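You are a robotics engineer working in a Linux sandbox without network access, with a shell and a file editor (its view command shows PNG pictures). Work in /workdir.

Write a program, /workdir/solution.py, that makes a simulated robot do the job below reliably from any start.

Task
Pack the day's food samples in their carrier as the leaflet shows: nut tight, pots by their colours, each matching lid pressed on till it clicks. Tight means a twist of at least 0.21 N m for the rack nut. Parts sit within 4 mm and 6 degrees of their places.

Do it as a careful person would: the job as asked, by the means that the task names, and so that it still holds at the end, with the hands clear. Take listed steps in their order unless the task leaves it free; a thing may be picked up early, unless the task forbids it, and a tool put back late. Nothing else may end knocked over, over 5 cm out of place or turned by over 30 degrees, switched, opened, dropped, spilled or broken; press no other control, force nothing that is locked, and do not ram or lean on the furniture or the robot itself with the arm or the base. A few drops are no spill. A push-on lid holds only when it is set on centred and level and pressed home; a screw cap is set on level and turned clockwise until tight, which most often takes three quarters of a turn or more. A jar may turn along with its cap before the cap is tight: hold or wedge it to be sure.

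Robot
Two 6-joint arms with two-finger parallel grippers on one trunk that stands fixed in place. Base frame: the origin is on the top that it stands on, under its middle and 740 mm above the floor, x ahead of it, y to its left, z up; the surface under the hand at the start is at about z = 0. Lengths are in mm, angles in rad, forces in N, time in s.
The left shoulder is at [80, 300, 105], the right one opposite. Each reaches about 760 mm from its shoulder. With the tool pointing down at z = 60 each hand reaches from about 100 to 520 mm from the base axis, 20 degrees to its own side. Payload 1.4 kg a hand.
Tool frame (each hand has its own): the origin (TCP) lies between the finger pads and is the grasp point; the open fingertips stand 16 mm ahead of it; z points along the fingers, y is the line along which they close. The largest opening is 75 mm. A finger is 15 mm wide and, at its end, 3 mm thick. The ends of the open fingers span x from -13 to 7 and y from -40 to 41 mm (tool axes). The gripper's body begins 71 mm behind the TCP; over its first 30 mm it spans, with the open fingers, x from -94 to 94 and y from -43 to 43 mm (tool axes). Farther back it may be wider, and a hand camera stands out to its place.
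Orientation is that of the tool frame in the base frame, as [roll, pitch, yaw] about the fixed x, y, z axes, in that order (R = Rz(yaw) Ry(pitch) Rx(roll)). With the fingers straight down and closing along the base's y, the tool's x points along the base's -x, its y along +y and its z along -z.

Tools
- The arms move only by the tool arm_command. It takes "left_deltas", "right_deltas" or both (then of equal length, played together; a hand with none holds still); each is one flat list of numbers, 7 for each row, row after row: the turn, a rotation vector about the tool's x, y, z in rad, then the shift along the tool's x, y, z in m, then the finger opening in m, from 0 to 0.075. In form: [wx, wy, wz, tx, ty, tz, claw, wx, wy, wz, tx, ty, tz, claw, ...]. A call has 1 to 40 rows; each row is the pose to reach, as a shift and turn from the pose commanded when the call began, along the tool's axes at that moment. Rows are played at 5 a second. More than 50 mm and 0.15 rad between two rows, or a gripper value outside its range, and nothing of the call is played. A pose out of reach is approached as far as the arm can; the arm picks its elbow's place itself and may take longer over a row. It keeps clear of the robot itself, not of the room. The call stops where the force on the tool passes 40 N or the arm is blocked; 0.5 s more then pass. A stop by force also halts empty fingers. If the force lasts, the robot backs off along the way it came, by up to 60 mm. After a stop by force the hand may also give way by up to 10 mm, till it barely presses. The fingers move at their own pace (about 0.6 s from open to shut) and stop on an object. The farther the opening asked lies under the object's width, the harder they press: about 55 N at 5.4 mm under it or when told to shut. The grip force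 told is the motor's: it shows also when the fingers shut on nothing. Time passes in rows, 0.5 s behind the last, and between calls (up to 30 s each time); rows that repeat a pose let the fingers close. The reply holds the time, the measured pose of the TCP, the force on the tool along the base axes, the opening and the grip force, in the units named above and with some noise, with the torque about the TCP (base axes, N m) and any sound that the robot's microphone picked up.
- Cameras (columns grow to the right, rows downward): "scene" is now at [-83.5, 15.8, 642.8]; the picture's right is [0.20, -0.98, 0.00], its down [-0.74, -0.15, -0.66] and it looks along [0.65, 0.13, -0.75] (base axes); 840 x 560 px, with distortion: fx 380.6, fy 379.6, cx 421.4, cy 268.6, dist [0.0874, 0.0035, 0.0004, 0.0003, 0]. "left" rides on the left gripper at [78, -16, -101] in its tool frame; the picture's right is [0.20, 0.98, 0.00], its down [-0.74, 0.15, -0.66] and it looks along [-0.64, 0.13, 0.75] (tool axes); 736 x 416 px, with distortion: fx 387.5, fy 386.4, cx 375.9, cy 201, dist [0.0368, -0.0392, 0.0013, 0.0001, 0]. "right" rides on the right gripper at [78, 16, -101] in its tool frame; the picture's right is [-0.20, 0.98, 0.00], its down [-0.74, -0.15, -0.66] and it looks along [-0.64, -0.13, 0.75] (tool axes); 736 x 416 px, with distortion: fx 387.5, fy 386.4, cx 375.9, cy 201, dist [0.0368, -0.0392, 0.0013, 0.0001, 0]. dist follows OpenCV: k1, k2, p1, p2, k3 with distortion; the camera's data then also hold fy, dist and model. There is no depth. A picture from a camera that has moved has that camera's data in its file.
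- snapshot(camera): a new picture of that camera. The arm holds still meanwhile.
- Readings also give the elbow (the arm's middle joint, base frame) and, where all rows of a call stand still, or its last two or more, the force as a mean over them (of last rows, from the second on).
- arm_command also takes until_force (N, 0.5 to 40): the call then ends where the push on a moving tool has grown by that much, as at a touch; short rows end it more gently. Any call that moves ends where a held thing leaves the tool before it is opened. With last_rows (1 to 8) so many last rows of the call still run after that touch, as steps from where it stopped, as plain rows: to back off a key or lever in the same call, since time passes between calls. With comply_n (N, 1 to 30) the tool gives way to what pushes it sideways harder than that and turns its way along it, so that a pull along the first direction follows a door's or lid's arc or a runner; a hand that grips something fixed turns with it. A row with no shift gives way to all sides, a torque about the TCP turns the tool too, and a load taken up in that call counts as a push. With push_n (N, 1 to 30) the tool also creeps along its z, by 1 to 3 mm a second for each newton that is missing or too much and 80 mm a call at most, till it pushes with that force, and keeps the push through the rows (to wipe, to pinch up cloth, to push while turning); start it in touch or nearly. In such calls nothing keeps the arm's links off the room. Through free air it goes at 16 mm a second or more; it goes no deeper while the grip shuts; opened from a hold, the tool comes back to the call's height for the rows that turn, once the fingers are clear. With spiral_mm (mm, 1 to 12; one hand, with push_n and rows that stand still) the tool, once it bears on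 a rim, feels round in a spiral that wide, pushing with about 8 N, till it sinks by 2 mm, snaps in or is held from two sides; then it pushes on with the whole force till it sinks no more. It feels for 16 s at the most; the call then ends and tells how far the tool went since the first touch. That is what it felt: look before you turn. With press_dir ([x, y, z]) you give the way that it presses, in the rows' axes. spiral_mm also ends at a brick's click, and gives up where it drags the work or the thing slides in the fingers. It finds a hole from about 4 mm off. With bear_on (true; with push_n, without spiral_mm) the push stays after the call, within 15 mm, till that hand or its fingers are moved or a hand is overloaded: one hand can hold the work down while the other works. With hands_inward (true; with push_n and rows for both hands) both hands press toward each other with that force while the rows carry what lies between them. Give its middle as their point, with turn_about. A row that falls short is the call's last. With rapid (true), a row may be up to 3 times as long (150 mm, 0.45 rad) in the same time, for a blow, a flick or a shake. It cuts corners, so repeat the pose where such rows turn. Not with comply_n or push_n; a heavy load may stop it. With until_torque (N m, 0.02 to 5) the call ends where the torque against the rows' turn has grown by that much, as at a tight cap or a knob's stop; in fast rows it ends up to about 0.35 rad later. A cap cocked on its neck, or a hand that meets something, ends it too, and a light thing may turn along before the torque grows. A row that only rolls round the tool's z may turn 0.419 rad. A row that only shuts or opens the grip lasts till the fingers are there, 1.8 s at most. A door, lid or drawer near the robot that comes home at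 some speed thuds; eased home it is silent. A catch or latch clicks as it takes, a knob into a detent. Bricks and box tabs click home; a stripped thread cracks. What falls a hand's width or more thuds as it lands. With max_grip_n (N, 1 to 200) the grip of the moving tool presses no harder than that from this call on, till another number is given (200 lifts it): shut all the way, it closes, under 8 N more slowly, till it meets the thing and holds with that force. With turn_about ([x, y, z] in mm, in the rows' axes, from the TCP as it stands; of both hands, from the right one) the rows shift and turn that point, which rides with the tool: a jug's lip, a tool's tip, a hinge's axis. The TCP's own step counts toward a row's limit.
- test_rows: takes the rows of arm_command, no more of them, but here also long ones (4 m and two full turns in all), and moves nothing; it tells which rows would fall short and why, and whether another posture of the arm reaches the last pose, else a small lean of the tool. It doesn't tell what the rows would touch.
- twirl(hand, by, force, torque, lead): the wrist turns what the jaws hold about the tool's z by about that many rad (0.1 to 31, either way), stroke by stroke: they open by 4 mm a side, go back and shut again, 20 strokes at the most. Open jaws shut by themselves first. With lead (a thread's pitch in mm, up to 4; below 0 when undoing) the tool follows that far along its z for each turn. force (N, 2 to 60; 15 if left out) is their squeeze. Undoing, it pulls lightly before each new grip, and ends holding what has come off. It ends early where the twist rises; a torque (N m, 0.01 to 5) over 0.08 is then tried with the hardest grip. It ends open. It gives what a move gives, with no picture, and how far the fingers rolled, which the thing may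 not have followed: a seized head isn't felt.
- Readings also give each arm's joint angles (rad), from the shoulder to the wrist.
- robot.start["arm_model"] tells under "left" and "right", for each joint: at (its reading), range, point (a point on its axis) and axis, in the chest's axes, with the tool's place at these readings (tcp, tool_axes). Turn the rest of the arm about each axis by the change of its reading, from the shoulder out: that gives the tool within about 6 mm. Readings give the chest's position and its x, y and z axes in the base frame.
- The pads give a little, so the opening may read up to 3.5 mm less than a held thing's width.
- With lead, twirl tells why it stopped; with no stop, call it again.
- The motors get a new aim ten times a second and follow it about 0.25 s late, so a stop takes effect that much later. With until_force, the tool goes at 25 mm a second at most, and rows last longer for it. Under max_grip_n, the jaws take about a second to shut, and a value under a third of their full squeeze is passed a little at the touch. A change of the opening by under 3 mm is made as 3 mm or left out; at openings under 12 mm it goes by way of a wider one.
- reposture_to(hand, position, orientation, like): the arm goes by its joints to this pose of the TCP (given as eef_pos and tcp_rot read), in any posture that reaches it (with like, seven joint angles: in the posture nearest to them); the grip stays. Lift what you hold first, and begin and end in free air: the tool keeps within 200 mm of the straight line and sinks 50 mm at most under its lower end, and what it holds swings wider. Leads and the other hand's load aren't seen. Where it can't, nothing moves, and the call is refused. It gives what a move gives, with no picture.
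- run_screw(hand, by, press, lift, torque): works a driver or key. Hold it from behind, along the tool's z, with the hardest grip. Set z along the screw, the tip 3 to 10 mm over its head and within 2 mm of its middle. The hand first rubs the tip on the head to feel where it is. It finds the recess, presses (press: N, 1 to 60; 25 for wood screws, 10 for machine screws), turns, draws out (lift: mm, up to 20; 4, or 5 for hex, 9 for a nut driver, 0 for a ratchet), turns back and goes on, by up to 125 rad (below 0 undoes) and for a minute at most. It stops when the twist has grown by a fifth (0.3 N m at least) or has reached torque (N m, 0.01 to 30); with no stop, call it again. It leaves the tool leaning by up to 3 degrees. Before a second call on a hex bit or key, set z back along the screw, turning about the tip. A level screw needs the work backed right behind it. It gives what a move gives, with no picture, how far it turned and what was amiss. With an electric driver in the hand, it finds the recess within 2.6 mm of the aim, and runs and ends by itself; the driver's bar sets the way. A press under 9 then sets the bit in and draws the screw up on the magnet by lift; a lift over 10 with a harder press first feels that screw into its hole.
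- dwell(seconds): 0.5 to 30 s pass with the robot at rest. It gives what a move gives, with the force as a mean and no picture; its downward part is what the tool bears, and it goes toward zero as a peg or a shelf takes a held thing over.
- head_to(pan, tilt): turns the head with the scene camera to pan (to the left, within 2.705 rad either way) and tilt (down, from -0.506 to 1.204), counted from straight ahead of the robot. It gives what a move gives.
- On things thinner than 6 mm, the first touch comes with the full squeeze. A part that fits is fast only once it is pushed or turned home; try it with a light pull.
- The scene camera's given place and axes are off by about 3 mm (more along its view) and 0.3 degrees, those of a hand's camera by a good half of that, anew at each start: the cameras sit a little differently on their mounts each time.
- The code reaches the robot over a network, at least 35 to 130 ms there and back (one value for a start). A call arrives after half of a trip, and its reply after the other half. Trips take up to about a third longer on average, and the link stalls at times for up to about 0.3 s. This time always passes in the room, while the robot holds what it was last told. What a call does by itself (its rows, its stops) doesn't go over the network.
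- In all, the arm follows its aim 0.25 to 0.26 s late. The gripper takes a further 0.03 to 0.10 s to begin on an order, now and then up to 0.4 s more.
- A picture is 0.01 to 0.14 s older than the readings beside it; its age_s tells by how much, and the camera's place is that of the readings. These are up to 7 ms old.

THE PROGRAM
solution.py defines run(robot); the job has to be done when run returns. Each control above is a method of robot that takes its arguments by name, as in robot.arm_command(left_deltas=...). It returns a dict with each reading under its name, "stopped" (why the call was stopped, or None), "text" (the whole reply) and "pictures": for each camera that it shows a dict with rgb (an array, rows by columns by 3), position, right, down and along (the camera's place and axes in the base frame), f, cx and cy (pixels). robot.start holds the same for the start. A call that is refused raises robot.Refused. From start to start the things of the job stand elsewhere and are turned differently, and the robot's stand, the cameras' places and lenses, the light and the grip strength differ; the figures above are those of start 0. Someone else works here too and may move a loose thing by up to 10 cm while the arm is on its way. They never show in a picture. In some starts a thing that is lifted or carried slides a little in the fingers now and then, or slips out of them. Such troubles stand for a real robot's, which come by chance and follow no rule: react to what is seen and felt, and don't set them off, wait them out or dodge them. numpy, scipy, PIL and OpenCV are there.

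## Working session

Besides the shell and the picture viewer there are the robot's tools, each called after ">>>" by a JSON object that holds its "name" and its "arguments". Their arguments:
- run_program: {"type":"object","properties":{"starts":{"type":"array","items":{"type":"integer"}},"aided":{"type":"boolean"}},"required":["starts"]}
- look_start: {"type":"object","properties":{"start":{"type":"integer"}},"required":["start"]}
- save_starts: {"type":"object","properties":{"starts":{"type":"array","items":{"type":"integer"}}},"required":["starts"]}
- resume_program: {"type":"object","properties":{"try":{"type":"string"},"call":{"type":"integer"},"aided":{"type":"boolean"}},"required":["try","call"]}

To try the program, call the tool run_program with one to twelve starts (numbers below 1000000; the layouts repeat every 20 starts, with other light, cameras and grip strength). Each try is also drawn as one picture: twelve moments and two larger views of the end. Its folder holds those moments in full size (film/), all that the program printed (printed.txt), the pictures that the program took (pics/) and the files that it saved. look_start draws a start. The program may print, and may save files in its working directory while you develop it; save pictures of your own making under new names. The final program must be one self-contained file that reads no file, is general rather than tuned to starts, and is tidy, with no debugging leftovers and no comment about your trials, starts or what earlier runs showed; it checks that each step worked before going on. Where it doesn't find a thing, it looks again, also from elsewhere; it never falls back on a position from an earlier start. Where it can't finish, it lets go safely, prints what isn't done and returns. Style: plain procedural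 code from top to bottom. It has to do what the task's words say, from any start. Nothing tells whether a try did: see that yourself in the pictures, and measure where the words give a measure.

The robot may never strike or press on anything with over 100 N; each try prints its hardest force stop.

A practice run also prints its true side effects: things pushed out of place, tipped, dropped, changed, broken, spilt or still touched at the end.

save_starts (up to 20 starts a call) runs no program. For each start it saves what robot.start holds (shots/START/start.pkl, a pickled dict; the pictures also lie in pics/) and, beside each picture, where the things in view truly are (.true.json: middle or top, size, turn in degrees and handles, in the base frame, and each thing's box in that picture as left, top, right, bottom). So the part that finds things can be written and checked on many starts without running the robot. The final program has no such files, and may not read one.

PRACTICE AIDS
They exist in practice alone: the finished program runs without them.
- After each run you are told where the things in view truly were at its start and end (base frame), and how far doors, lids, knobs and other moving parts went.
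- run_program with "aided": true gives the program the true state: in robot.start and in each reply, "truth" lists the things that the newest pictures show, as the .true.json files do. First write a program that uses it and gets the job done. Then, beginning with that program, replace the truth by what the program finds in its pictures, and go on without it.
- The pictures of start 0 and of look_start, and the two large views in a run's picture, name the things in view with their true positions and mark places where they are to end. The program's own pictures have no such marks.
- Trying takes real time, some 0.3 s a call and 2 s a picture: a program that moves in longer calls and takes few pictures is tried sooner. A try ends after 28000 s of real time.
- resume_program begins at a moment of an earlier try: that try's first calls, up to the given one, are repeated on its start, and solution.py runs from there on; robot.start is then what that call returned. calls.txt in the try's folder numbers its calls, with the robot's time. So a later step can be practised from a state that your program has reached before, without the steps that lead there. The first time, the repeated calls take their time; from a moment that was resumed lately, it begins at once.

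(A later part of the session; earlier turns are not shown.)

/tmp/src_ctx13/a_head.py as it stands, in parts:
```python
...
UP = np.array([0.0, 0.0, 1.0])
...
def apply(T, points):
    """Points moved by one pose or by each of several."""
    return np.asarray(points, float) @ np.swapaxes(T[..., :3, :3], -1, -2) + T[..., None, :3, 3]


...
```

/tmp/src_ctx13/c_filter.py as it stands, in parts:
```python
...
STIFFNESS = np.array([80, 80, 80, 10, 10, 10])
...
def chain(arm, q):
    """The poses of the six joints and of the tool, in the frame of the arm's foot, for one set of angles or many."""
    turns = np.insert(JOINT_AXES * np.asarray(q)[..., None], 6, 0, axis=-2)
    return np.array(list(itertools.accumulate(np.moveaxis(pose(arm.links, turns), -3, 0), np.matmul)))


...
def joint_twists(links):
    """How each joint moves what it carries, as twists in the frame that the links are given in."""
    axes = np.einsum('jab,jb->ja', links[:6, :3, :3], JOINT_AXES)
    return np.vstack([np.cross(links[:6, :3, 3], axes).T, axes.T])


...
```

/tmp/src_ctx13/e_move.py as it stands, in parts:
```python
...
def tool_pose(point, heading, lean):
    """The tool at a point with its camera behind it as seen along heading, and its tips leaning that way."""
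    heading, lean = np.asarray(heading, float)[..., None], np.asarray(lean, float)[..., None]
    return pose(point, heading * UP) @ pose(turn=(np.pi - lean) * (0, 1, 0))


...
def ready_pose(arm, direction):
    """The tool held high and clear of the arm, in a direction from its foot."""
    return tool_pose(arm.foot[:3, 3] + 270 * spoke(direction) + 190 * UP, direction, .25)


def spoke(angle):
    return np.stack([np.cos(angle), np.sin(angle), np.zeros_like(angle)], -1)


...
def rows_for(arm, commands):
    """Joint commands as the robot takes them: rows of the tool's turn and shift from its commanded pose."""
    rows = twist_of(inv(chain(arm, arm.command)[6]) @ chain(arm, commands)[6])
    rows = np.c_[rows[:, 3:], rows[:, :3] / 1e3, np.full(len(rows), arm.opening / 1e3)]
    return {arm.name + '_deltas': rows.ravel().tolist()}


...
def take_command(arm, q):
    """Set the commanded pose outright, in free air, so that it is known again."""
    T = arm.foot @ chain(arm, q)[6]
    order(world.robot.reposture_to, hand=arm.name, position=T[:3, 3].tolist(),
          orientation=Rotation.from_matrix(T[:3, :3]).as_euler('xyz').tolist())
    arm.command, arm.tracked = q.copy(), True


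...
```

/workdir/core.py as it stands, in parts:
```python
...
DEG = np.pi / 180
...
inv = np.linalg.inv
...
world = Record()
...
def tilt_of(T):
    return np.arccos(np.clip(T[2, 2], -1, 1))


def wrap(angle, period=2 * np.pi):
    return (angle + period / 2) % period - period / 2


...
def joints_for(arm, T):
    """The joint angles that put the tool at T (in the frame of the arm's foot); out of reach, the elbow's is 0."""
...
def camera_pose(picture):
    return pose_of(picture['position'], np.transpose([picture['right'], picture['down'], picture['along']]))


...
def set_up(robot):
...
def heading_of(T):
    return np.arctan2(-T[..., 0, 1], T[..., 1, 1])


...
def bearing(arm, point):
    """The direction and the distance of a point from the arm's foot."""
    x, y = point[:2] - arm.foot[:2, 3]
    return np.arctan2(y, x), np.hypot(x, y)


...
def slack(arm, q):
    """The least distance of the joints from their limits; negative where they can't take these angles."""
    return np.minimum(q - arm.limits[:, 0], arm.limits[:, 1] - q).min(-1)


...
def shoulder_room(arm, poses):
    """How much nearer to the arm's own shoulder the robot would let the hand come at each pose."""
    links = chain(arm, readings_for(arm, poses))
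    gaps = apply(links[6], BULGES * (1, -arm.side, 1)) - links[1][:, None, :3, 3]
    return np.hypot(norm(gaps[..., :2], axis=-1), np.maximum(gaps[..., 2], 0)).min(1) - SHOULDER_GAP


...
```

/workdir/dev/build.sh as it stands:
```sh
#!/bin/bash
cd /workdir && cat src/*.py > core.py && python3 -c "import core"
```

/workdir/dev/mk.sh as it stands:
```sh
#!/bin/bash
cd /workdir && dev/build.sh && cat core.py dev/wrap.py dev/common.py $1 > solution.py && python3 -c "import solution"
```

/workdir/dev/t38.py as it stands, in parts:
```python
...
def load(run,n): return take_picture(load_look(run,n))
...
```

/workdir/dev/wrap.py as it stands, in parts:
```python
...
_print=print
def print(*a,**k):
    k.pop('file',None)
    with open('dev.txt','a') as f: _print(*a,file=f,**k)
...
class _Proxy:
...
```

View /workdir/runs/058_start2011/film.png

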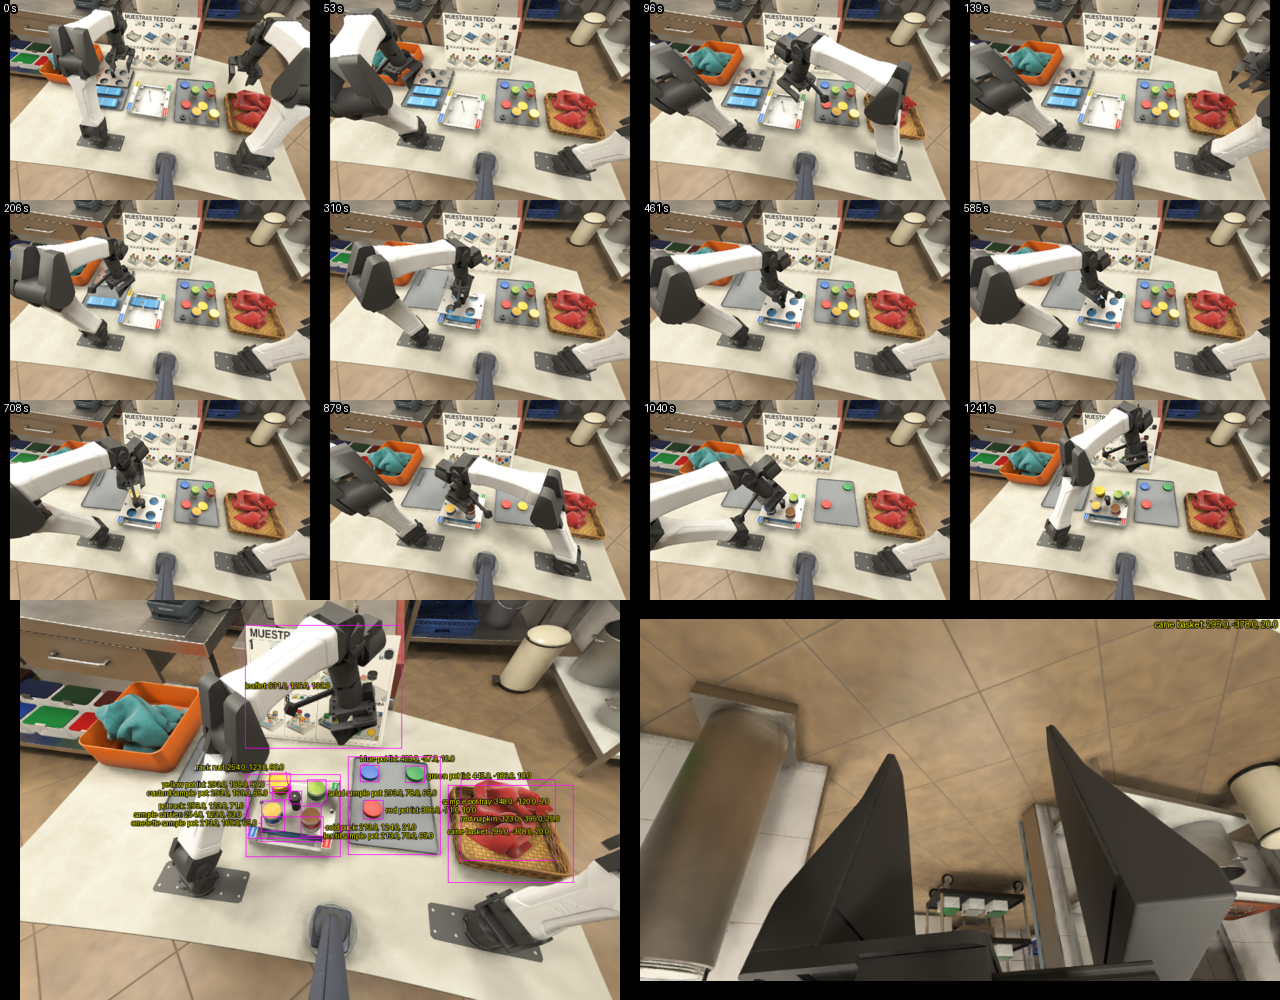

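```bash
cd /workdir; cat dev/wrap.py dev/common.py; cat dev/s.sh dev/p.sh; dev/mk.sh dev/x0.py
```

```text
# ======================= DEV ONLY =======================
import pickle as _pk, time as _tm, traceback as _tb, os as _os
np.set_printoptions(precision=2, suppress=True, linewidth=220)
_print=print
def print(*a,**k):
    k.pop('file',None)
    with open('dev.txt','a') as f: _print(*a,file=f,**k)
def _err(): print(_tb.format_exc());_print(_tb.format_exc()[-700:])
_FOOD={'lentil':'red','omelette':'blue','salad':'green','custard':'yellow'}
class _Proxy:
    def __init__(s, robot, n=0): s.r=robot; s.start=robot.start; s.Refused=robot.Refused; s.n=n; s.truth=robot.start.get('truth'); s.clock=0; s.log=[]
    def __getattr__(s, name):
        def call(**k):
            r=getattr(s.r,name)(**k); s.n+=1; s.clock=r.get('clock',s.clock)
            if r.get('truth'): s.truth=r['truth']
            s.log.append((s.n,name,k,{a:b for a,b in r.items() if a not in('pictures',)}))
            extra=[l for l in r['text'].split('\n') if l.strip() and not any(l.startswith(p) for p in('clock','left_','right_','chest','head pan','left joints allow','right joints allow','stops so far'))]
            if name not in('snapshot','test_rows') and (extra or r.get('stopped')): print('   [%d %s t=%.0f]'%(s.n,name,s.clock),r.get('stopped'),'|',' / '.join(extra)[:400])
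            return r
        return call
def _state():
    return _pk.dumps({k:v for k,v in vars(world).items() if k!='robot'})
def checkpoint(tag=''):
    open('state_%03d.pkl'%world.robot.n,'wb').write(_state()); print('== checkpoint',world.robot.n,tag,'t=%.0f'%world.robot.clock,'cpu %.0f'%_tm.process_time())
_follow,_look,_develop=follow,look,develop
_fits=[]
_match=match
def match(view,thing,T,cov):
    f=_match(view,thing,T,cov); _fits.append(f); return f
def follow(view,thing):
    _fits.clear(); T0=relate(thing,view.camera)[0]; r=_follow(view,thing)
    if r is not None:
        f=max([f for f in _fits if f] or [None],key=lambda f:f.merit if f else 0); d=twist_of(inv(T0)@relate(thing,view.camera)[0])
        view.note=getattr(view,'note',[])+['%s%s %.2f/%.1f %.1f,%.1f'%('' if r else '!!',''.join(w[0] if i<len(thing.name.split())-1 else w for i,w in enumerate(thing.name.split())),f.merit if f else 0,f.share if f else 0,norm(d[:3]),norm(d[3:5 if thing.kind in('pot','lid','nut') else 6])/DEG)]
    return r
def develop(camera,picture):
    _pk.dump((_state(),camera.name,{k:v for k,v in picture.items() if k!='rgb'}),open('look_%03d.pkl'%world.robot.n,'wb'))
    return _develop(camera,picture)
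_take_in=take_in
def take_in(v):
    v=_take_in(v); print('  look %d %s:'%(world.robot.n,v.camera.name),' | '.join(getattr(v,'note',[]))); return v
def truth_of(thing):
    best=None
    for t in world.robot.truth or []:
        n=t['name'];nm={'sample carrier':'carrier','pot rack':'rack','rack nut':'nut','cold pack':'cold pack'}.get(n)
        if n.endswith('sample pot'): nm=_FOOD[n.split()[0]]+' pot'
        if n.endswith('pot lid'): nm=n.split()[0]+' lid'
        if nm and thing.name.startswith(nm) and (best is None or norm(t['centre'][:2]-where(thing)[:2,3])<norm(best['centre'][:2]-where(thing)[:2,3])): best=t
    return best and {k:best[k] for k in('centre','yaw','tilt','foot_top_z')}
def resume_from(robot,path):
    vars(world).clear(); vars(world).update(_pk.load(open(path,'rb'))); vars(world).setdefault('failures',[]); world.robot=robot; robot.n=int(path[-7:-4])
def finish(robot):
    _pk.dump(robot.log,open('log.pkl','wb')); print('END calls',robot.n,'t',robot.clock,'cpu %.0f'%_tm.process_time())
_rehearse,_come_down,_lower_in,_move,_stow,_tighten,_survey,_set_down,_let_go,_find,_jiggle,_press,_run,_pick_up,_search=rehearse,come_down,lower_in,move,stow,tighten,survey,set_down,let_go,find,jiggle,press,run,pick_up,search
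def rehearse(arm,aim,clear,last,tol,check):
    def chk():
        T=raised(aim(),last);a=where(arm)[:3,3]-T[:3,3];check();T=raised(aim(),last);d=bearing(arm,T[:3,3])[0]
        R=np.array([spoke(d),spoke(d+np.pi/2),UP]);print('    rehearse at %.0f: track'%last,(R@a).round(1),'miss',(R@(where(arm)[:3,3]-T[:3,3])).round(1),'rot',(twist_of(where(arm)@inv(T))[3:]/DEG).round(1),'trim',(arm.trim*1e3).round())
    _rehearse(arm,aim,clear,last,tol,chk)
def show(p):
    a=p.arm;f=lambda T:'r%3.0f h%4.0f'%(bearing(a,T[:3,3])[1],wrap(heading_of(T)-bearing(a,T[:3,3])[0])/DEG)
    h=HOLDS[p.thing.kind];way=route(a,p.pick,raised(p.put,h.entry+5),hand_points([h.width],p.thing,inv(p.grasp)),terrain(a,[p.thing]),h)
    tip=np.arccos(np.clip((way.poses@inv(p.grasp))[:,2,2],-1,1)).max()
    print('PLAN',p.thing.name,a.name,'open',p.opening,'lean %2.0f shift %2.0f z%2.0f'%(np.arctan2(p.grasp[0,2],-p.grasp[2,2])/DEG,p.grasp[0,3],p.grasp[2,3]),'pick',f(p.pick),'put',f(p.put),'cost %.1f tip %.0f top %.0f'%(p.cost,tip/DEG,way.poses[:,2,3].max()),'' if p.seat.parent is not None else 'RELAY')
def tline(th):
    t=truth_of(th);return '%s: true %s z%s yaw %s tilt %s'%(th.name,t['centre'][:2],t['foot_top_z'],t['yaw'],t['tilt']) if t else th.name+': no truth'
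def tr(*ths):
    for th in ths: print('   ',tline(th),'est',(where(th)[:3,3]).round(1),'yaw %.1f'%(yaw_of(where(th))/DEG))
def ft(arm,r): print('   F',r[arm.name+'_force'],'M',r[arm.name+'_ft_torque'],'w',r[arm.name+'_width'],'ff',r[arm.name+'_finger_force'],'tcp',where(arm)[:3,3].round(1))
def move(p): checkpoint('plan');show(p);_move(p)
def pick_up(p): _pick_up(p);print('  gripped',p.arm.width);checkpoint('gripped')
def lower_in(arm,T,asked):
    left=_lower_in(arm,T,asked);print('  lower_in left %.1f'%left,'off',(where(arm)[:3,3]-T[:3,3]).round(1));return left
def set_down(arm,seat,planned):
    ok=_set_down(arm,seat,planned)
    if not ok: print('STUCK',arm.held.name);tr(arm.held);checkpoint('stuck')
    return ok
def jiggle(arm,T,radius): print('JIGGLE',arm.held.name,radius);checkpoint('jiggle');_jiggle(arm,T,radius)
def press(arm,q,point,force):
    r=_press(arm,q,point,force);print('  press',force,r[arm.name+'_force'],((arm.q-q)*1e3).round());return r
def let_go(arm,parent):
    th=arm.held;seat=arm.plan.seat;_let_go(arm,parent);T=inv(seat.T)@relate(th,seat.parent)[0]
    print('  placed',T[:3,3].round(1),'tilt %.1f'%(tilt_of(T)/DEG),'SITS' if sits(th,seat) else 'NOT SEATED',tline(th))
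def find(th): print('FIND',th.name);checkpoint('find');_find(th);tr(th)
def search(view,th,*a,**k):
    _fits.clear();r=_search(view,th,*a,**k);print('  look search',view.camera.name,th.name,r,sorted(['%.2f/%.1f'%(f.merit,f.share) for f in _fits if f])[::-1][:3]);return r
_drive=drive
def tighten():
    global drive
    checkpoint('tighten');a,l,h=plan_strokes();print('TIGHTEN',a.name,round(l/DEG),round(np.ptp(h)/DEG));tw=[]
    def drive(arm,w):
        r=_drive(arm,w)
        if arm.opening==0: tw.append(r[arm.name+'_ft_torque'][2])
        return r
    try: _tighten()
    finally: drive=_drive;print('  twists',tw,'z %.1f'%world.nut.T[2,3],world.nut.tight);tr(world.nut,world.carrier)
def survey():
    _survey();checkpoint('surveyed')
    for th in world.things:
        t=truth_of(th)
        if not th.found or t and norm(where(th)[:2,3]-t['centre'][:2])>8: print('SURVEY',th.name,th.found,where(th)[:3,3],t)
def run(robot):
    robot=_Proxy(robot)
    try: _run(robot)
    except Exception: _err()
    finish(robot)
def resumed(robot,path,then=None):
    global set_up,survey
    set_up=lambda r:resume_from(r,path);survey=then or (lambda:None)
    robot=_Proxy(robot)
    try: _run(robot)
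    except Exception: _err()
    finish(robot)
_slant_in=slant_in
def slant_in(arm,seat,planned):
    a=_slant_in(arm,seat,planned);r=world.robot.log[-1][3];P=place_of(seat);far=np.sign(P[:3,0]@(P-arm.foot)[:3,3]);print('  lower_in slanted: off',((inv(P)@where(arm.held))[:3,3]*(far,far,1)).round(1),'F',r[arm.name+'_force']);return a
_notice=keep_track
def keep_track(*a):
    m=_notice(*a)
    if m: print('NOTICED',[t.name for t in m])
    return m
#!/bin/bash
# only the unusual lines of a run
/workdir/dev/p.sh $1 '^ look|^== |rehearse|gripped|lower_in|^ press|heard: snap$| SITS |^PLAN.*[0-9] $|^ twists|^ carrier:|^TIGHTEN|^JIGGLE.* 2$|^dropped|slipped out|^FIND|^ nut: .*z\[91' ${2:-150} | uniq -c | sed 's/^ *1 //' | awk -v m=${3:-30} '/^####/{n=0} n++<m || /^END|^Not done|packed/'
#!/bin/bash
# short view of a run's printout:  p.sh NNN[_startK] [grep -v pattern] [width]
for f in /workdir/runs/$1/dev.txt; do echo "#### $(basename $(dirname $f))"
sed -e 's/np.float64//g' -e 's/\([0-9]\.[0-9][0-9]\)[0-9]*/\1/g' -e "s/'centre': //g; s/'foot_top_z': //g; s/  */ /g; s/\.0\([], ]\)/\1/g" $f | grep -v -E "${2:-^ look|^== |rehearse|^ press|gripped|lower_in}" | cut -c1-${3:-220}; done
```

>>> {"name": "run_program", "arguments": {"starts": [2011], "aided": true}}

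```text
start 2011: the program ran to its end; ended at 1244 s after 443 calls; force stops 0; side effects: none; picture: runs/059_start2011/film.png
truly, at the start (base frame, mm): sample carrier middle [299.0, 122.0, 53.0], turned 89.0 degrees; cold pack middle [248.0, 368.0, 15.0], turned -88.0 degrees; cold pack middle [320.0, 370.0, 15.0], turned -88.0 degrees; pot rack middle [430.0, 374.0, 33.0], turned -88.0 degrees; lentil sample pot middle [375.0, -189.0, 37.0], turned -88.0 degrees; omelette sample pot middle [243.0, -114.0, 37.0], turned -88.0 degrees; salad sample pot middle [373.0, -109.0, 37.0], turned -88.0 degrees; custard sample pot middle [246.0, -194.0, 37.0], turned -88.0 degrees; rack nut middle [229.0, -59.0, 11.0], turned 3.0 degrees; red pot lid middle [306.0, -71.0, 10.0], turned -88.0 degrees; blue pot lid middle [441.0, -56.0, 10.0], turned -88.0 degrees; green pot lid middle [445.0, -186.0, 10.0], turned -88.0 degrees; yellow pot lid middle [309.0, -156.0, 10.0], turned -88.0 degrees; cold pack tray middle [360.0, 372.0, 6.0], turned -88.0 degrees; red napkin middle [323.0, -395.0, 25.0], its own corners [[270.0, -303.0, 6.0], [270.0, -448.0, 7.0], [350.0, -487.0, 49.0], [384.0, -307.0, 6.0]], 35% lying open; cane basket middle [295.0, -378.0, 20.0], turned -90.0 degrees
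truly, at the end (base frame, mm): sample carrier middle [299.0, 122.0, 53.0], turned 89.0 degrees; cold pack middle [258.0, 123.0, 21.0], turned -91.0 degrees; cold pack middle [338.0, 121.0, 21.0], turned -91.0 degrees; pot rack middle [298.0, 122.0, 71.0], turned -91.0 degrees; lentil sample pot middle [258.0, 76.0, 65.0], turned -43.0 degrees; omelette sample pot middle [259.0, 169.0, 65.0], turned -89.0 degrees; salad sample pot middle [338.0, 75.0, 65.0], turned -25.0 degrees; custard sample pot middle [339.0, 167.0, 65.0], turned -22.0 degrees; rack nut middle [299.0, 122.0, 98.0], turned -23.0 degrees; red pot lid middle [258.0, 76.0, 97.0], turned -68.0 degrees; blue pot lid middle [259.0, 169.0, 97.0], turned -72.0 degrees; green pot lid middle [338.0, 75.0, 97.0], turned 25.0 degrees; yellow pot lid middle [339.0, 167.0, 97.0], turned -80.0 degrees; red napkin middle [323.0, -395.0, 25.0], its own corners [[270.0, -303.0, 6.0], [270.0, -448.0, 7.0], [350.0, -487.0, 49.0], [384.0, -307.0, 6.0]], 35% lying open; cane basket middle [295.0, -378.0, 20.0], turned -90.0 degrees; cold pack tray middle [360.0, 372.0, 6.0], turned -88.0 degrees
```

```bash
cd /workdir; cat > /tmp/a.py <<'E'
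import sys,json,pickle,glob
sys.path.insert(0,'.')
from core import *
np.set_printoptions(precision=2,suppress=True,linewidth=200)
d='runs/058_start2011/pics/'
s=pickle.load(open('shots/2011/start.pkl','rb'));set_up(Record(start=s));a=world.left
print(a.limits.T, a.foot[:3,3])
for f in sorted(glob.glob(d+'*_left.json')):
    n=int(f[len(d):][:3])
    if n<362: continue
    p=json.load(open(f));T=camera_pose(p)@inv(a.mount);q=joints_for(a,inv(a.foot)@T);b=bearing(a,T[:3,3])
    print(n,T[:3,3].round(),'r%.0f h%.0f'%(b[1],wrap(heading_of(T)-b[0])/DEG),'lean %.0f'%(180-tilt_of(T)/DEG),q,'slack %.2f room %.0f'%(slack(a,q),shoulder_room(a,T[None])[0]))
E
python3 /tmp/a.py | head -40; sed -n 355,392p runs/058_start2011/calls.txt | paste - - - -; sed -n 1,30p runs/058_start2011/calls.txt | paste - - - - -; cat dev/v.py
```

```text
[[-3.02 -1.54  0.1  -1.3  -1.54 -2.06]
 [ 2.58  2.06  2.81  1.78  1.54  2.06]] [ 60.1 300.    0. ]
377 [ 311. -153.   83.] r518 h-5 lean 22 [-1.05  0.85  0.54  1.36  0.05  0.08] slack 0.42 room 323
379 [ 309. -154.   51.] r518 h-4 lean 22 [-1.06  0.85  0.67  1.24  0.05  0.07] slack 0.53 room 321
381 [ 308. -155.   31.] r518 h-4 lean 21 [-1.06  0.86  0.74  1.17  0.04  0.07] slack 0.60 room 322
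386 [274. 187. 150.] r242 h13 lean 20 [-0.5  -0.26  1.71  1.36 -0.08 -0.23] slack 0.42 room 105
388 [270. 189. 131.] r238 h13 lean 19 [-0.5  -0.26  1.78  1.31 -0.09 -0.24] slack 0.47 room 94
390 [271. 189. 127.] r239 h14 lean 20 [-0.5  -0.27  1.81  1.27 -0.09 -0.24] slack 0.50 room 91
400 [270. 190. 146.] r238 h14 lean 20 [-0.5  -0.27  1.73  1.35 -0.09 -0.24] slack 0.43 room 100
403 [441. -54.  78.] r520 h4 lean 21 [-0.75  0.9   0.48  1.4  -0.   -0.06] slack 0.38 room 328
405 [440. -54.  45.] r519 h4 lean 20 [-0.74  0.9   0.6   1.29 -0.   -0.06] slack 0.49 room 327
407 [437. -55.  24.] r518 h4 lean 20 [-0.75  0.89  0.7   1.2  -0.   -0.07] slack 0.57 room 326
410 [191. 190. 149.] r170 h2 lean 21 [-0.68 -0.55  1.88  1.45  0.01 -0.02] slack 0.33 room 46
412 [191. 194. 129.] r168 h2 lean 19 [-0.68 -0.55  1.96  1.4  -0.01 -0.03] slack 0.38 room 31
414 [192. 193. 122.] r170 h1 lean 19 [-0.68 -0.55  1.99  1.36 -0.01 -0.03] slack 0.41 room 26
421 [184. 195. 141.] r163 h2 lean 18 [-0.7  -0.54  1.91  1.47 -0.   -0.04] slack 0.31 room 41
423 [190. 192. 129.] r169 h2 lean 19 [-0.71 -0.55  1.96  1.39 -0.03 -0.05] slack 0.38 room 31
426 [190. 191. 122.] r170 h2 lean 20 [-0.71 -0.56  1.99  1.37 -0.02 -0.04] slack 0.41 room 26
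434 [186. 195. 140.] r164 h2 lean 18 [-0.71 -0.54  1.91  1.46 -0.02 -0.04] slack 0.32 room 40
436 [190. 192. 128.] r169 h2 lean 19 [-0.7  -0.55  1.97  1.39 -0.02 -0.05] slack 0.39 room 31
438 [191. 191. 122.] r170 h2 lean 20 [-0.71 -0.56  2.    1.36 -0.03 -0.04] slack 0.42 room 25
448 [440. -55.  69.] r520 h4 lean 22 [-0.75  0.87  0.57  1.32 -0.02 -0.07] slack 0.45 room 327
453 [428. -49.  98.] r507 h5 lean 64 [-0.79  0.26  1.79 -0.02 -0.11 -0.04] slack 1.02 room 297
458 [427. -49.  98.] r507 h5 lean 64 [-0.79  0.26  1.8  -0.03 -0.11 -0.04] slack 1.02 room 297
463 [426. -48.  97.] r506 h4 lean 64 [-0.79  0.26  1.79 -0.02 -0.1  -0.04] slack 1.02 room 295
468 [427. -49.  98.] r507 h4 lean 64 [-0.79  0.26  1.79 -0.02 -0.1  -0.03] slack 1.02 room 297
473 [428. -50.  98.] r507 h4 lean 64 [-0.79  0.26  1.79 -0.02 -0.1  -0.03] slack 1.02 room 297
478 [427. -49.  97.] r506 h4 lean 63 [-0.79  0.26  1.79 -0.01 -0.1  -0.03] slack 1.02 room 296
484 [427. -50.  97.] r507 h4 lean 64 [-0.79  0.26  1.79 -0.02 -0.1  -0.04] slack 1.03 room 297
489 [428. -49.  97.] r507 h4 lean 63 [-0.79  0.26  1.79 -0.01 -0.1  -0.04] slack 1.03 room 297
494 [427. -50.  98.] r507 h4 lean 64 [-0.79  0.26  1.79 -0.02 -0.1  -0.04] slack 1.02 room 297
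499 [428. -50.  99.] r508 h5 lean 64 [-0.79  0.26  1.79 -0.03 -0.11 -0.04] slack 1.02 room 298
504 [428. -49.  98.] r508 h4 lean 64 [-0.79  0.26  1.79 -0.02 -0.1  -0.03] slack 1.02 room 297
509 [428. -50.  98.] r508 h5 lean 64 [-0.79  0.26  1.79 -0.02 -0.11 -0.04] slack 1.03 room 298
516 [426. -53. 133.] r509 h3 lean 66 [-0.79  0.2   1.74  0.06 -0.07 -0.02] slack 1.08 room 299
519 [363.  10. 169.] r420 h-0 lean 13 [-0.76  0.62  0.58  1.72  0.02  0.01] slack 0.06 room 270
521 [338. -51. 175.] r448 h48 lean 18 [-0.89  0.65  0.5   1.72 -0.15 -0.81] slack 0.06 room 336
523 [426.  41. 167.] r448 h-49 lean 18 [-0.62  0.67  0.5   1.72  0.19  0.84] slack 0.06 room 310
355 982.2 s arm_command	356 983.8 s arm_command	357 985.8 s arm_command	358 985.9 s snapshot
359 986.7 s snapshot	360 995.4 s arm_command	361 995.5 s snapshot	362 999.0 s arm_command
363 999.1 s snapshot	364 1003.6 s arm_command	365 1003.8 s snapshot	366 1006.6 s arm_command
367 1012.6 s arm_command	368 1012.7 s snapshot	369 1016.7 s arm_command	370 1016.8 s snapshot
371 1020.8 s arm_command	372 1020.9 s snapshot	373 1025.8 s arm_command	374 1027.2 s arm_command
375 1028.2 s arm_command	376 1029.6 s arm_command	377 1031.7 s arm_command	378 1032.5 s reposture_to
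379 1032.6 s snapshot	380 1036.5 s arm_command	381 1036.5 s snapshot	382 1040.3 s arm_command
383 1040.4 s snapshot	384 1045.1 s arm_command	385 1046.5 s arm_command	386 1047.9 s arm_command
387 1048.7 s arm_command	388 1050.1 s arm_command	389 1052.4 s arm_command	390 1053.2 s reposture_to
391 1053.3 s snapshot	392 1057.3 s arm_command		
1 1.1 s reposture_to	2 4.3 s arm_command	3 5.5 s reposture_to	4 8.7 s arm_command	5 8.8 s snapshot
6 33.5 s arm_command	7 34.7 s arm_command	8 34.7 s snapshot	9 35.0 s snapshot	10 37.1 s snapshot
11 37.3 s snapshot	12 46.5 s arm_command	13 46.6 s snapshot	14 46.8 s snapshot	15 53.5 s arm_command
16 53.6 s snapshot	17 53.8 s snapshot	18 61.2 s arm_command	19 61.3 s snapshot	20 61.5 s snapshot
21 69.2 s arm_command	22 69.3 s snapshot	23 69.5 s snapshot	24 79.8 s arm_command	25 80.8 s arm_command
26 90.0 s arm_command	27 95.8 s arm_command	28 95.8 s snapshot	29 96.1 s snapshot	30 104.4 s arm_command
"""v.py RUN call call ... : replay the look of these calls offline and draw the outlines -> v/m.png"""
import sys,glob; sys.path.insert(0,'/workdir/dev'); sys.path.insert(0,'/workdir')
from t1 import *
from PIL import Image
def rundir(run): return glob.glob('/workdir/runs/%s*'%run)[0]
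def load_look(run,n):
    d=rundir(run);looks=sorted(glob.glob(d+'/look_*.pkl'),key=lambda f:int(f.split('_')[-1][:-4]));pics=sorted(glob.glob(d+'/pics/*.png'),key=lambda f:int(f.split('/')[-1].split('_')[0]))
    f=pics[len(pics)-len(looks)+looks.index(d+'/look_%03d.pkl'%n)]
    st,cam,pic=pickle.load(open(d+'/look_%03d.pkl'%n,'rb'));assert cam in f,f
    vars(world).clear();vars(world).update(pickle.loads(st));pic['rgb']=np.array(Image.open(f).convert('RGB'))
    for t in world.things: vars(t).setdefault('sure',True);vars(t).setdefault('not_at',[])
    world.robot=Record(snapshot=lambda camera:{'pictures':{cam:pic}})
    return world.scene if cam=='scene' else getattr(world,cam).camera
def sheet(ims,cols=2,out='/workdir/v/m.png'):
    h=max(i.shape[0] for i in ims);w=max(i.shape[1] for i in ims);W=np.zeros((h*((len(ims)+cols-1)//cols),w*min(cols,len(ims)),3),np.uint8)
    for k,i in enumerate(ims): W[k//cols*h:k//cols*h+i.shape[0],k%cols*w:k%cols*w+i.shape[1]]=i
    cv2.imwrite(out,W[...,::-1])
if __name__=='__main__':
    ims=[];crop=None;args=sys.argv[2:]
    if args[0].startswith('c'): crop=list(map(int,args[0][1:].split(',')));args=args[1:]
    for n in map(int,args):
        v=look(load_look(sys.argv[1],n));print(n,{k:x for k,x in v.shows.items() if x is not None});im=overlay(v,2)
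        im=im[2*crop[1]:2*crop[3],2*crop[0]:2*crop[2]].copy() if crop else cv2.resize(im,None,fx=.5,fy=.5,interpolation=cv2.INTER_AREA)
        cv2.putText(im,str(n),(4,16),0,.5,(255,0,255),1);ims.append(im)
    sheet(ims,3 if crop else 2)
```

```bash
cd /workdir; python3 - <<'E'
from PIL import Image,ImageDraw
d='runs/058_start2011/pics/'
ns=[414,421,438,448,453,516]
W=Image.new('RGB',(736*2,416*3))
for k,n in enumerate(ns):
    im=Image.open(d+'%03d_left.png'%n).convert('RGB');ImageDraw.Draw(im).text((5,5),str(n),fill=(255,0,255));W.paste(im,(k%2*736,k//2*416))
W.save('v/m.png')
E
grep -rh "out of reach\|fell short" runs/0[45]*/dev.txt | cut -c1-260 | sort | uniq | head
```

```text
(no output)
```

View /workdir/v/m.png

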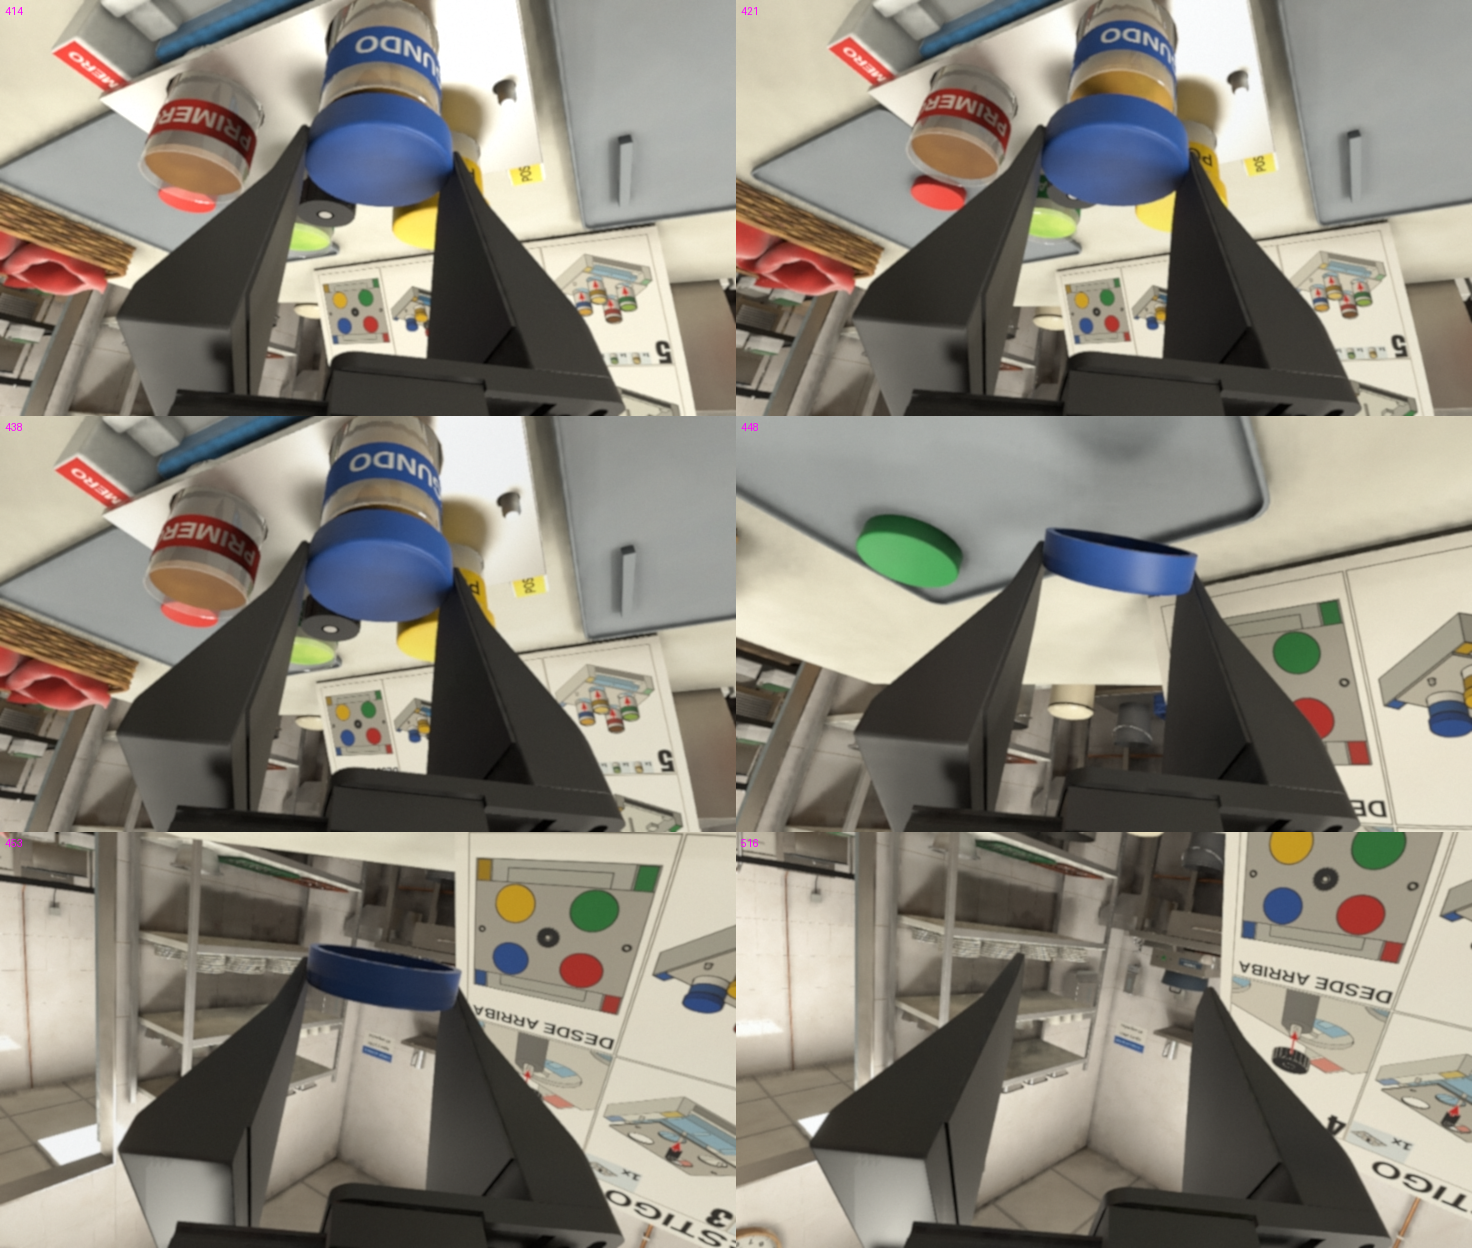

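```bash
cd /workdir; cat > dev/x60.py <<'E'
def run(robot):
    robot=_Proxy(robot);set_up(robot);a=world.left
    take_command(a, joints_for(a, inv(a.foot) @ ready_pose(a, -0.6)))
    for r,lean,h,z in ((170,20,0,106),(180,20,0,106),(190,20,0,106),(170,10,0,106),(170,0,0,106),(170,20,60,106),(170,20,-60,106),(150,10,0,106),(170,30,0,106),(200,30,0,106),(170,10,90,106)):
        T=tool_pose(a.foot[:3,3]+r*spoke(-.7)+z*UP,-.7+h*DEG,lean*DEG);q=joints_for(a,inv(a.foot)@T);point=apply(T,[(0,0,11)])[0]
        tw=joint_twists(a.foot@chain(a,q));b=-1e-3*(tw[2]+np.cross(tw[3:].T,point)[:,2])/STIFFNESS;out=[]
        for F in (0,12,16,20,24,28,32,36):
            c=q+a.trim+F*b;t=robot.test_rows(**rows_for(a,np.array([c])))['text']
            out.append('%d:%.0f%s'%(F,shoulder_room(a,(a.foot@chain(a,c)[6])[None])[0],'X' if 'short' in t or 'out of' in t else ''))
            if (r,lean,h)==(170,20,0) and F in(0,36): _print(t[:500])
        _print(r,lean,h,'slack %.2f'%slack(a,c),' '.join(out))
E
dev/mk.sh dev/x60.py
```

```text
(no output)
```

>>> {"name": "run_program", "arguments": {"starts": [2011], "aided": true}}

```text
start 2011: the program ran to its end; ended at 9 s after 89 calls; force stops 0; side effects: none; picture: runs/060_start2011/film.png
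truly, at the start (base frame, mm): sample carrier middle [299.0, 122.0, 53.0], turned 89.0 degrees; cold pack middle [248.0, 368.0, 15.0], turned -88.0 degrees; cold pack middle [320.0, 370.0, 15.0], turned -88.0 degrees; pot rack middle [430.0, 374.0, 33.0], turned -88.0 degrees; lentil sample pot middle [375.0, -189.0, 37.0], turned -88.0 degrees; omelette sample pot middle [243.0, -114.0, 37.0], turned -88.0 degrees; salad sample pot middle [373.0, -109.0, 37.0], turned -88.0 degrees; custard sample pot middle [246.0, -194.0, 37.0], turned -88.0 degrees; rack nut middle [229.0, -59.0, 11.0], turned 3.0 degrees; red pot lid middle [306.0, -71.0, 10.0], turned -88.0 degrees; blue pot lid middle [441.0, -56.0, 10.0], turned -88.0 degrees; green pot lid middle [445.0, -186.0, 10.0], turned -88.0 degrees; yellow pot lid middle [309.0, -156.0, 10.0], turned -88.0 degrees; cold pack tray middle [360.0, 372.0, 6.0], turned -88.0 degrees; red napkin middle [323.0, -395.0, 25.0], its own corners [[270.0, -303.0, 6.0], [270.0, -448.0, 7.0], [350.0, -487.0, 49.0], [384.0, -307.0, 6.0]], 35% lying open; cane basket middle [295.0, -378.0, 20.0], turned -90.0 degrees
truly, at the end (base frame, mm): sample carrier middle [299.0, 122.0, 53.0], turned 89.0 degrees; cold pack middle [248.0, 368.0, 15.0], turned -88.0 degrees; cold pack middle [320.0, 370.0, 15.0], turned -88.0 degrees; pot rack middle [430.0, 374.0, 33.0], turned -88.0 degrees; lentil sample pot middle [375.0, -189.0, 37.0], turned -88.0 degrees; omelette sample pot middle [243.0, -114.0, 37.0], turned -88.0 degrees; salad sample pot middle [373.0, -109.0, 37.0], turned -88.0 degrees; custard sample pot middle [246.0, -194.0, 37.0], turned -88.0 degrees; rack nut middle [229.0, -59.0, 11.0], turned 3.0 degrees; red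 pot lid middle [306.0, -71.0, 10.0], turned -88.0 degrees; blue pot lid middle [441.0, -56.0, 10.0], turned -88.0 degrees; green pot lid middle [445.0, -186.0, 10.0], turned -88.0 degrees; yellow pot lid middle [309.0, -156.0, 10.0], turned -88.0 degrees; red napkin middle [323.0, -395.0, 25.0], its own corners [[270.0, -303.0, 6.0], [270.0, -448.0, 7.0], [350.0, -487.0, 49.0], [384.0, -307.0, 6.0]], 35% lying open; cane basket middle [295.0, -378.0, 20.0], turned -90.0 degrees; sample pot tray middle [348.0, -120.0, 5.0], turned -88.0 degrees
every row is in reach
left hand would fall short: row 1 (row 1: the arm would meet the robot's body; short by 37.0 mm and 0.052 rad; no clear posture reaches the last pose from here; it does with the tool turned by [-0.052, 0.524, 0.0] rad about the base axes)
170 20 0 slack 0.32 0:14 12:-2X 16:-6X 20:-10X 24:-13X 28:-15X 32:-17X 36:-17X
180 20 0 slack 0.34 0:21 12:5 16:-0X 20:-5X 24:-9X 28:-12X 32:-15X 36:-16X
190 20 0 slack 0.36 0:29 12:12 16:6 20:1 24:-3X 28:-7X 32:-11X 36:-13X
170 10 0 slack 0.37 0:31 12:22 16:19 20:16 24:13 28:10 32:8 36:5
170 0 0 slack 0.43 0:49 12:45 16:43 20:42 24:40 28:39 32:38 36:37
170 20 60 slack 0.25 0:51 12:35 16:30 20:26 24:21 28:16 32:11 36:6
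170 20 -60 slack 0.25 0:51 12:35 16:30 20:26 24:21 28:16 32:11 36:6
150 10 0 slack 0.34 0:19 12:10 16:8 20:5 24:2 28:-0X 32:-3X 36:-5X
170 30 0 slack 0.26 0:-2X 12:-25X 16:-30X 20:-31X 24:-30X 28:-25X 32:-32X 36:-43X
200 30 0 slack 0.35 0:17 12:-5X 16:-14X 20:-22X 24:-27X 28:-31X 32:-31X 36:-28X
170 10 90 slack 0.21 0:51 12:40 16:37 20:34 24:30 28:27 32:23 36:20
```

```bash
cd /workdir; grep -h -B1 "^  press 0" runs/05[0-9]*/dev.txt | grep -v "press 0\|^--" | awk '{print $2}' | sort | uniq -c; grep -n "shoulder_room\|put_back\|PRESSING" src/*.py; ls dev | tr '\n' ' '; cat dev/t1.py | head -60
```

```text
      1 16
     12 20
     83 24
      4 28
src/f_plan.py:22:PRESSING_REACH = 500
src/f_plan.py:89:def shoulder_room(arm, poses):
src/f_plan.py:129:        cost += np.sum(depths.posts > 0) + np.sum(depths.shoulder > 0) / 3 + np.sum(shoulder_room(arm, across) < 8)
src/f_plan.py:206:    costs += np.maximum(14 - shoulder_room(arm, poses), 0) ** 3 / 100
src/f_plan.py:223:            cost += max(bearing(arm, place_of(seat)[:3, 3])[1] - PRESSING_REACH, 0) / 6
src/g_find.py:19:    costs = np.max([depths.room + 10, depths.shoulder + 10, depths.posts, 20 - shoulder_room(arm, goals)], 0).clip(0)
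src/h_job.py:191:def put_back(arm):
src/h_job.py:201:            put_back(arm)
src/h_job.py:365:                    put_back(arm)
acc.py base.py build.sh c1.py cal.pkl cal.py cal2.py common.py ed.py f1.py f2.py j.sh k1.py k2.py k3.py kin.py layouts.py m1.py m2.py m3.py mk.sh mont.py n.txt p.sh probe.py s.sh t1.py t10.py t11.py t12.py t2.py t20.py t21.py t22.py t23.py t24.py t25.py t26.py t27.py t28.py t3.py t30.py t31.py t32.py t33.py t34.py t35.py t36.py t37.py t38.py t39.py t4.py t40.py t41.py t42.py t43.py t44.py t45.py t46.py t5.py t50.py t6.py t7.py t8.py t9.py v.py vis0.py wrap.py x0.py x1.py x10.py x11.py x12.py x13.py x14.py x15.py x16.py x17.py x2.py x3.py x4.py x5.py x6.py x60.py x7.py x8.py x9.py zoom.py import sys; sys.path.insert(0,'.')
from core import *
import core,pickle,json,time
np.set_printoptions(precision=2,suppress=True,linewidth=200)
FOOD={'lentil':'red','omelette':'blue','salad':'green','custard':'yellow'}
def truth_list(things):
    out=[];k=0
    for t in things:
        n=t['name'];th=None
        if n=='sample carrier': th=world.carrier
        elif n=='cold pack': th=world.packs[k];k+=1
        elif n=='pot rack': th=world.rack
        elif n=='rack nut': th=world.nut
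        elif n.endswith('sample pot'): th=world.pots[FOOD[n.split()[0]]]
        elif n.endswith('pot lid'): th=world.lids[n.split()[0]]
        if th: out.append((th,pose((*t['centre'][:2],t['foot_top_z'][0]),(0,0,t['yaw']*DEG))))
    return out
def overlay(view,s=2,arms=False):
    im=cv2.resize(view.lens['rgb'],None,fx=s,fy=s,interpolation=cv2.INTER_CUBIC)
    def dot(q,c,r=18): cv2.circle(im,tuple(int(round(v)) for v in np.clip((q+.5)*s-.5,-9999,9999)*16),r,c,-1,cv2.LINE_AA,4)
    for th in world.things:
        if not th.found: continue
        T=relate(th,view.camera)[0];E,_=visible_outline(view,th,T)
        if len(E):
            u,n=project_edges(view,T,E);m,ex=nearest_edges(view,u,n,E[:,9],2)
            for q,ok in zip(u,ex&(abs(m)<.9)): dot(q,(0,255,0) if ok else (255,0,255))
    if arms:
        C=where(view.camera);g=np.mgrid[4:im.shape[1]//s:6,4:im.shape[0]//s:6].reshape(2,-1).T.astype(float);L=view.lens
        xy=cv2.undistortPoints(g[:,None],np.array([[L['f'],0,L['cx']],[0,L['fy'],L['cy']],[0,0,1]]),L['dist'])[:,0]
        for q in g[hidden(apply(C,np.c_[xy,np.ones(len(g))]*1500),C[:3,3],view.arms,2.5)]: dot(q,(255,0,0),14)
    return im
if __name__=='__main__':
  for k in map(int,sys.argv[1:]):
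    s=pickle.load(open(f'shots/{k}/start.pkl','rb'));set_up(Record(start=s))
    if k==0: print(world.left.links,world.left.limits.T,world.left.q,world.right.limits.T,world.right.q,twist_of(inv(world.left.foot@chain(world.left,world.left.q)[6])@read_pose(s,'left')))
    for th,T in truth_list(json.load(open(f'shots/{k}/pics/000_scene.true.json'))['things']):
        th.T=T;th.found=True;loosen(th,spread((.5,.5,.3),(.2,.2,.5)))
    ims=[]
    for cam in (world.scene,world.left.camera,world.right.camera):
        v=develop(cam,s['pictures'][cam.name])
        for th in world.things:
            t0=time.time();T,H=relate(th,cam);m=match(v,th,T,H@world.cov@H.T)
            if m is None: continue
            print(k,cam.name,th.name.ljust(12),'share %.2f n %d hits %.2f col %.2f t %.2f'%(m.share,m.count,m.hits,m.coloured,time.time()-t0),twist_of(inv(T)@m.T)/spread(1,1))
            if m.merit>.55 and m.share>.3: correct(th,cam,m.T,m.information,m.pull)
        cv2.imwrite(f'v/o_{cam.name}.png',overlay(v,2,True)[...,::-1])
```

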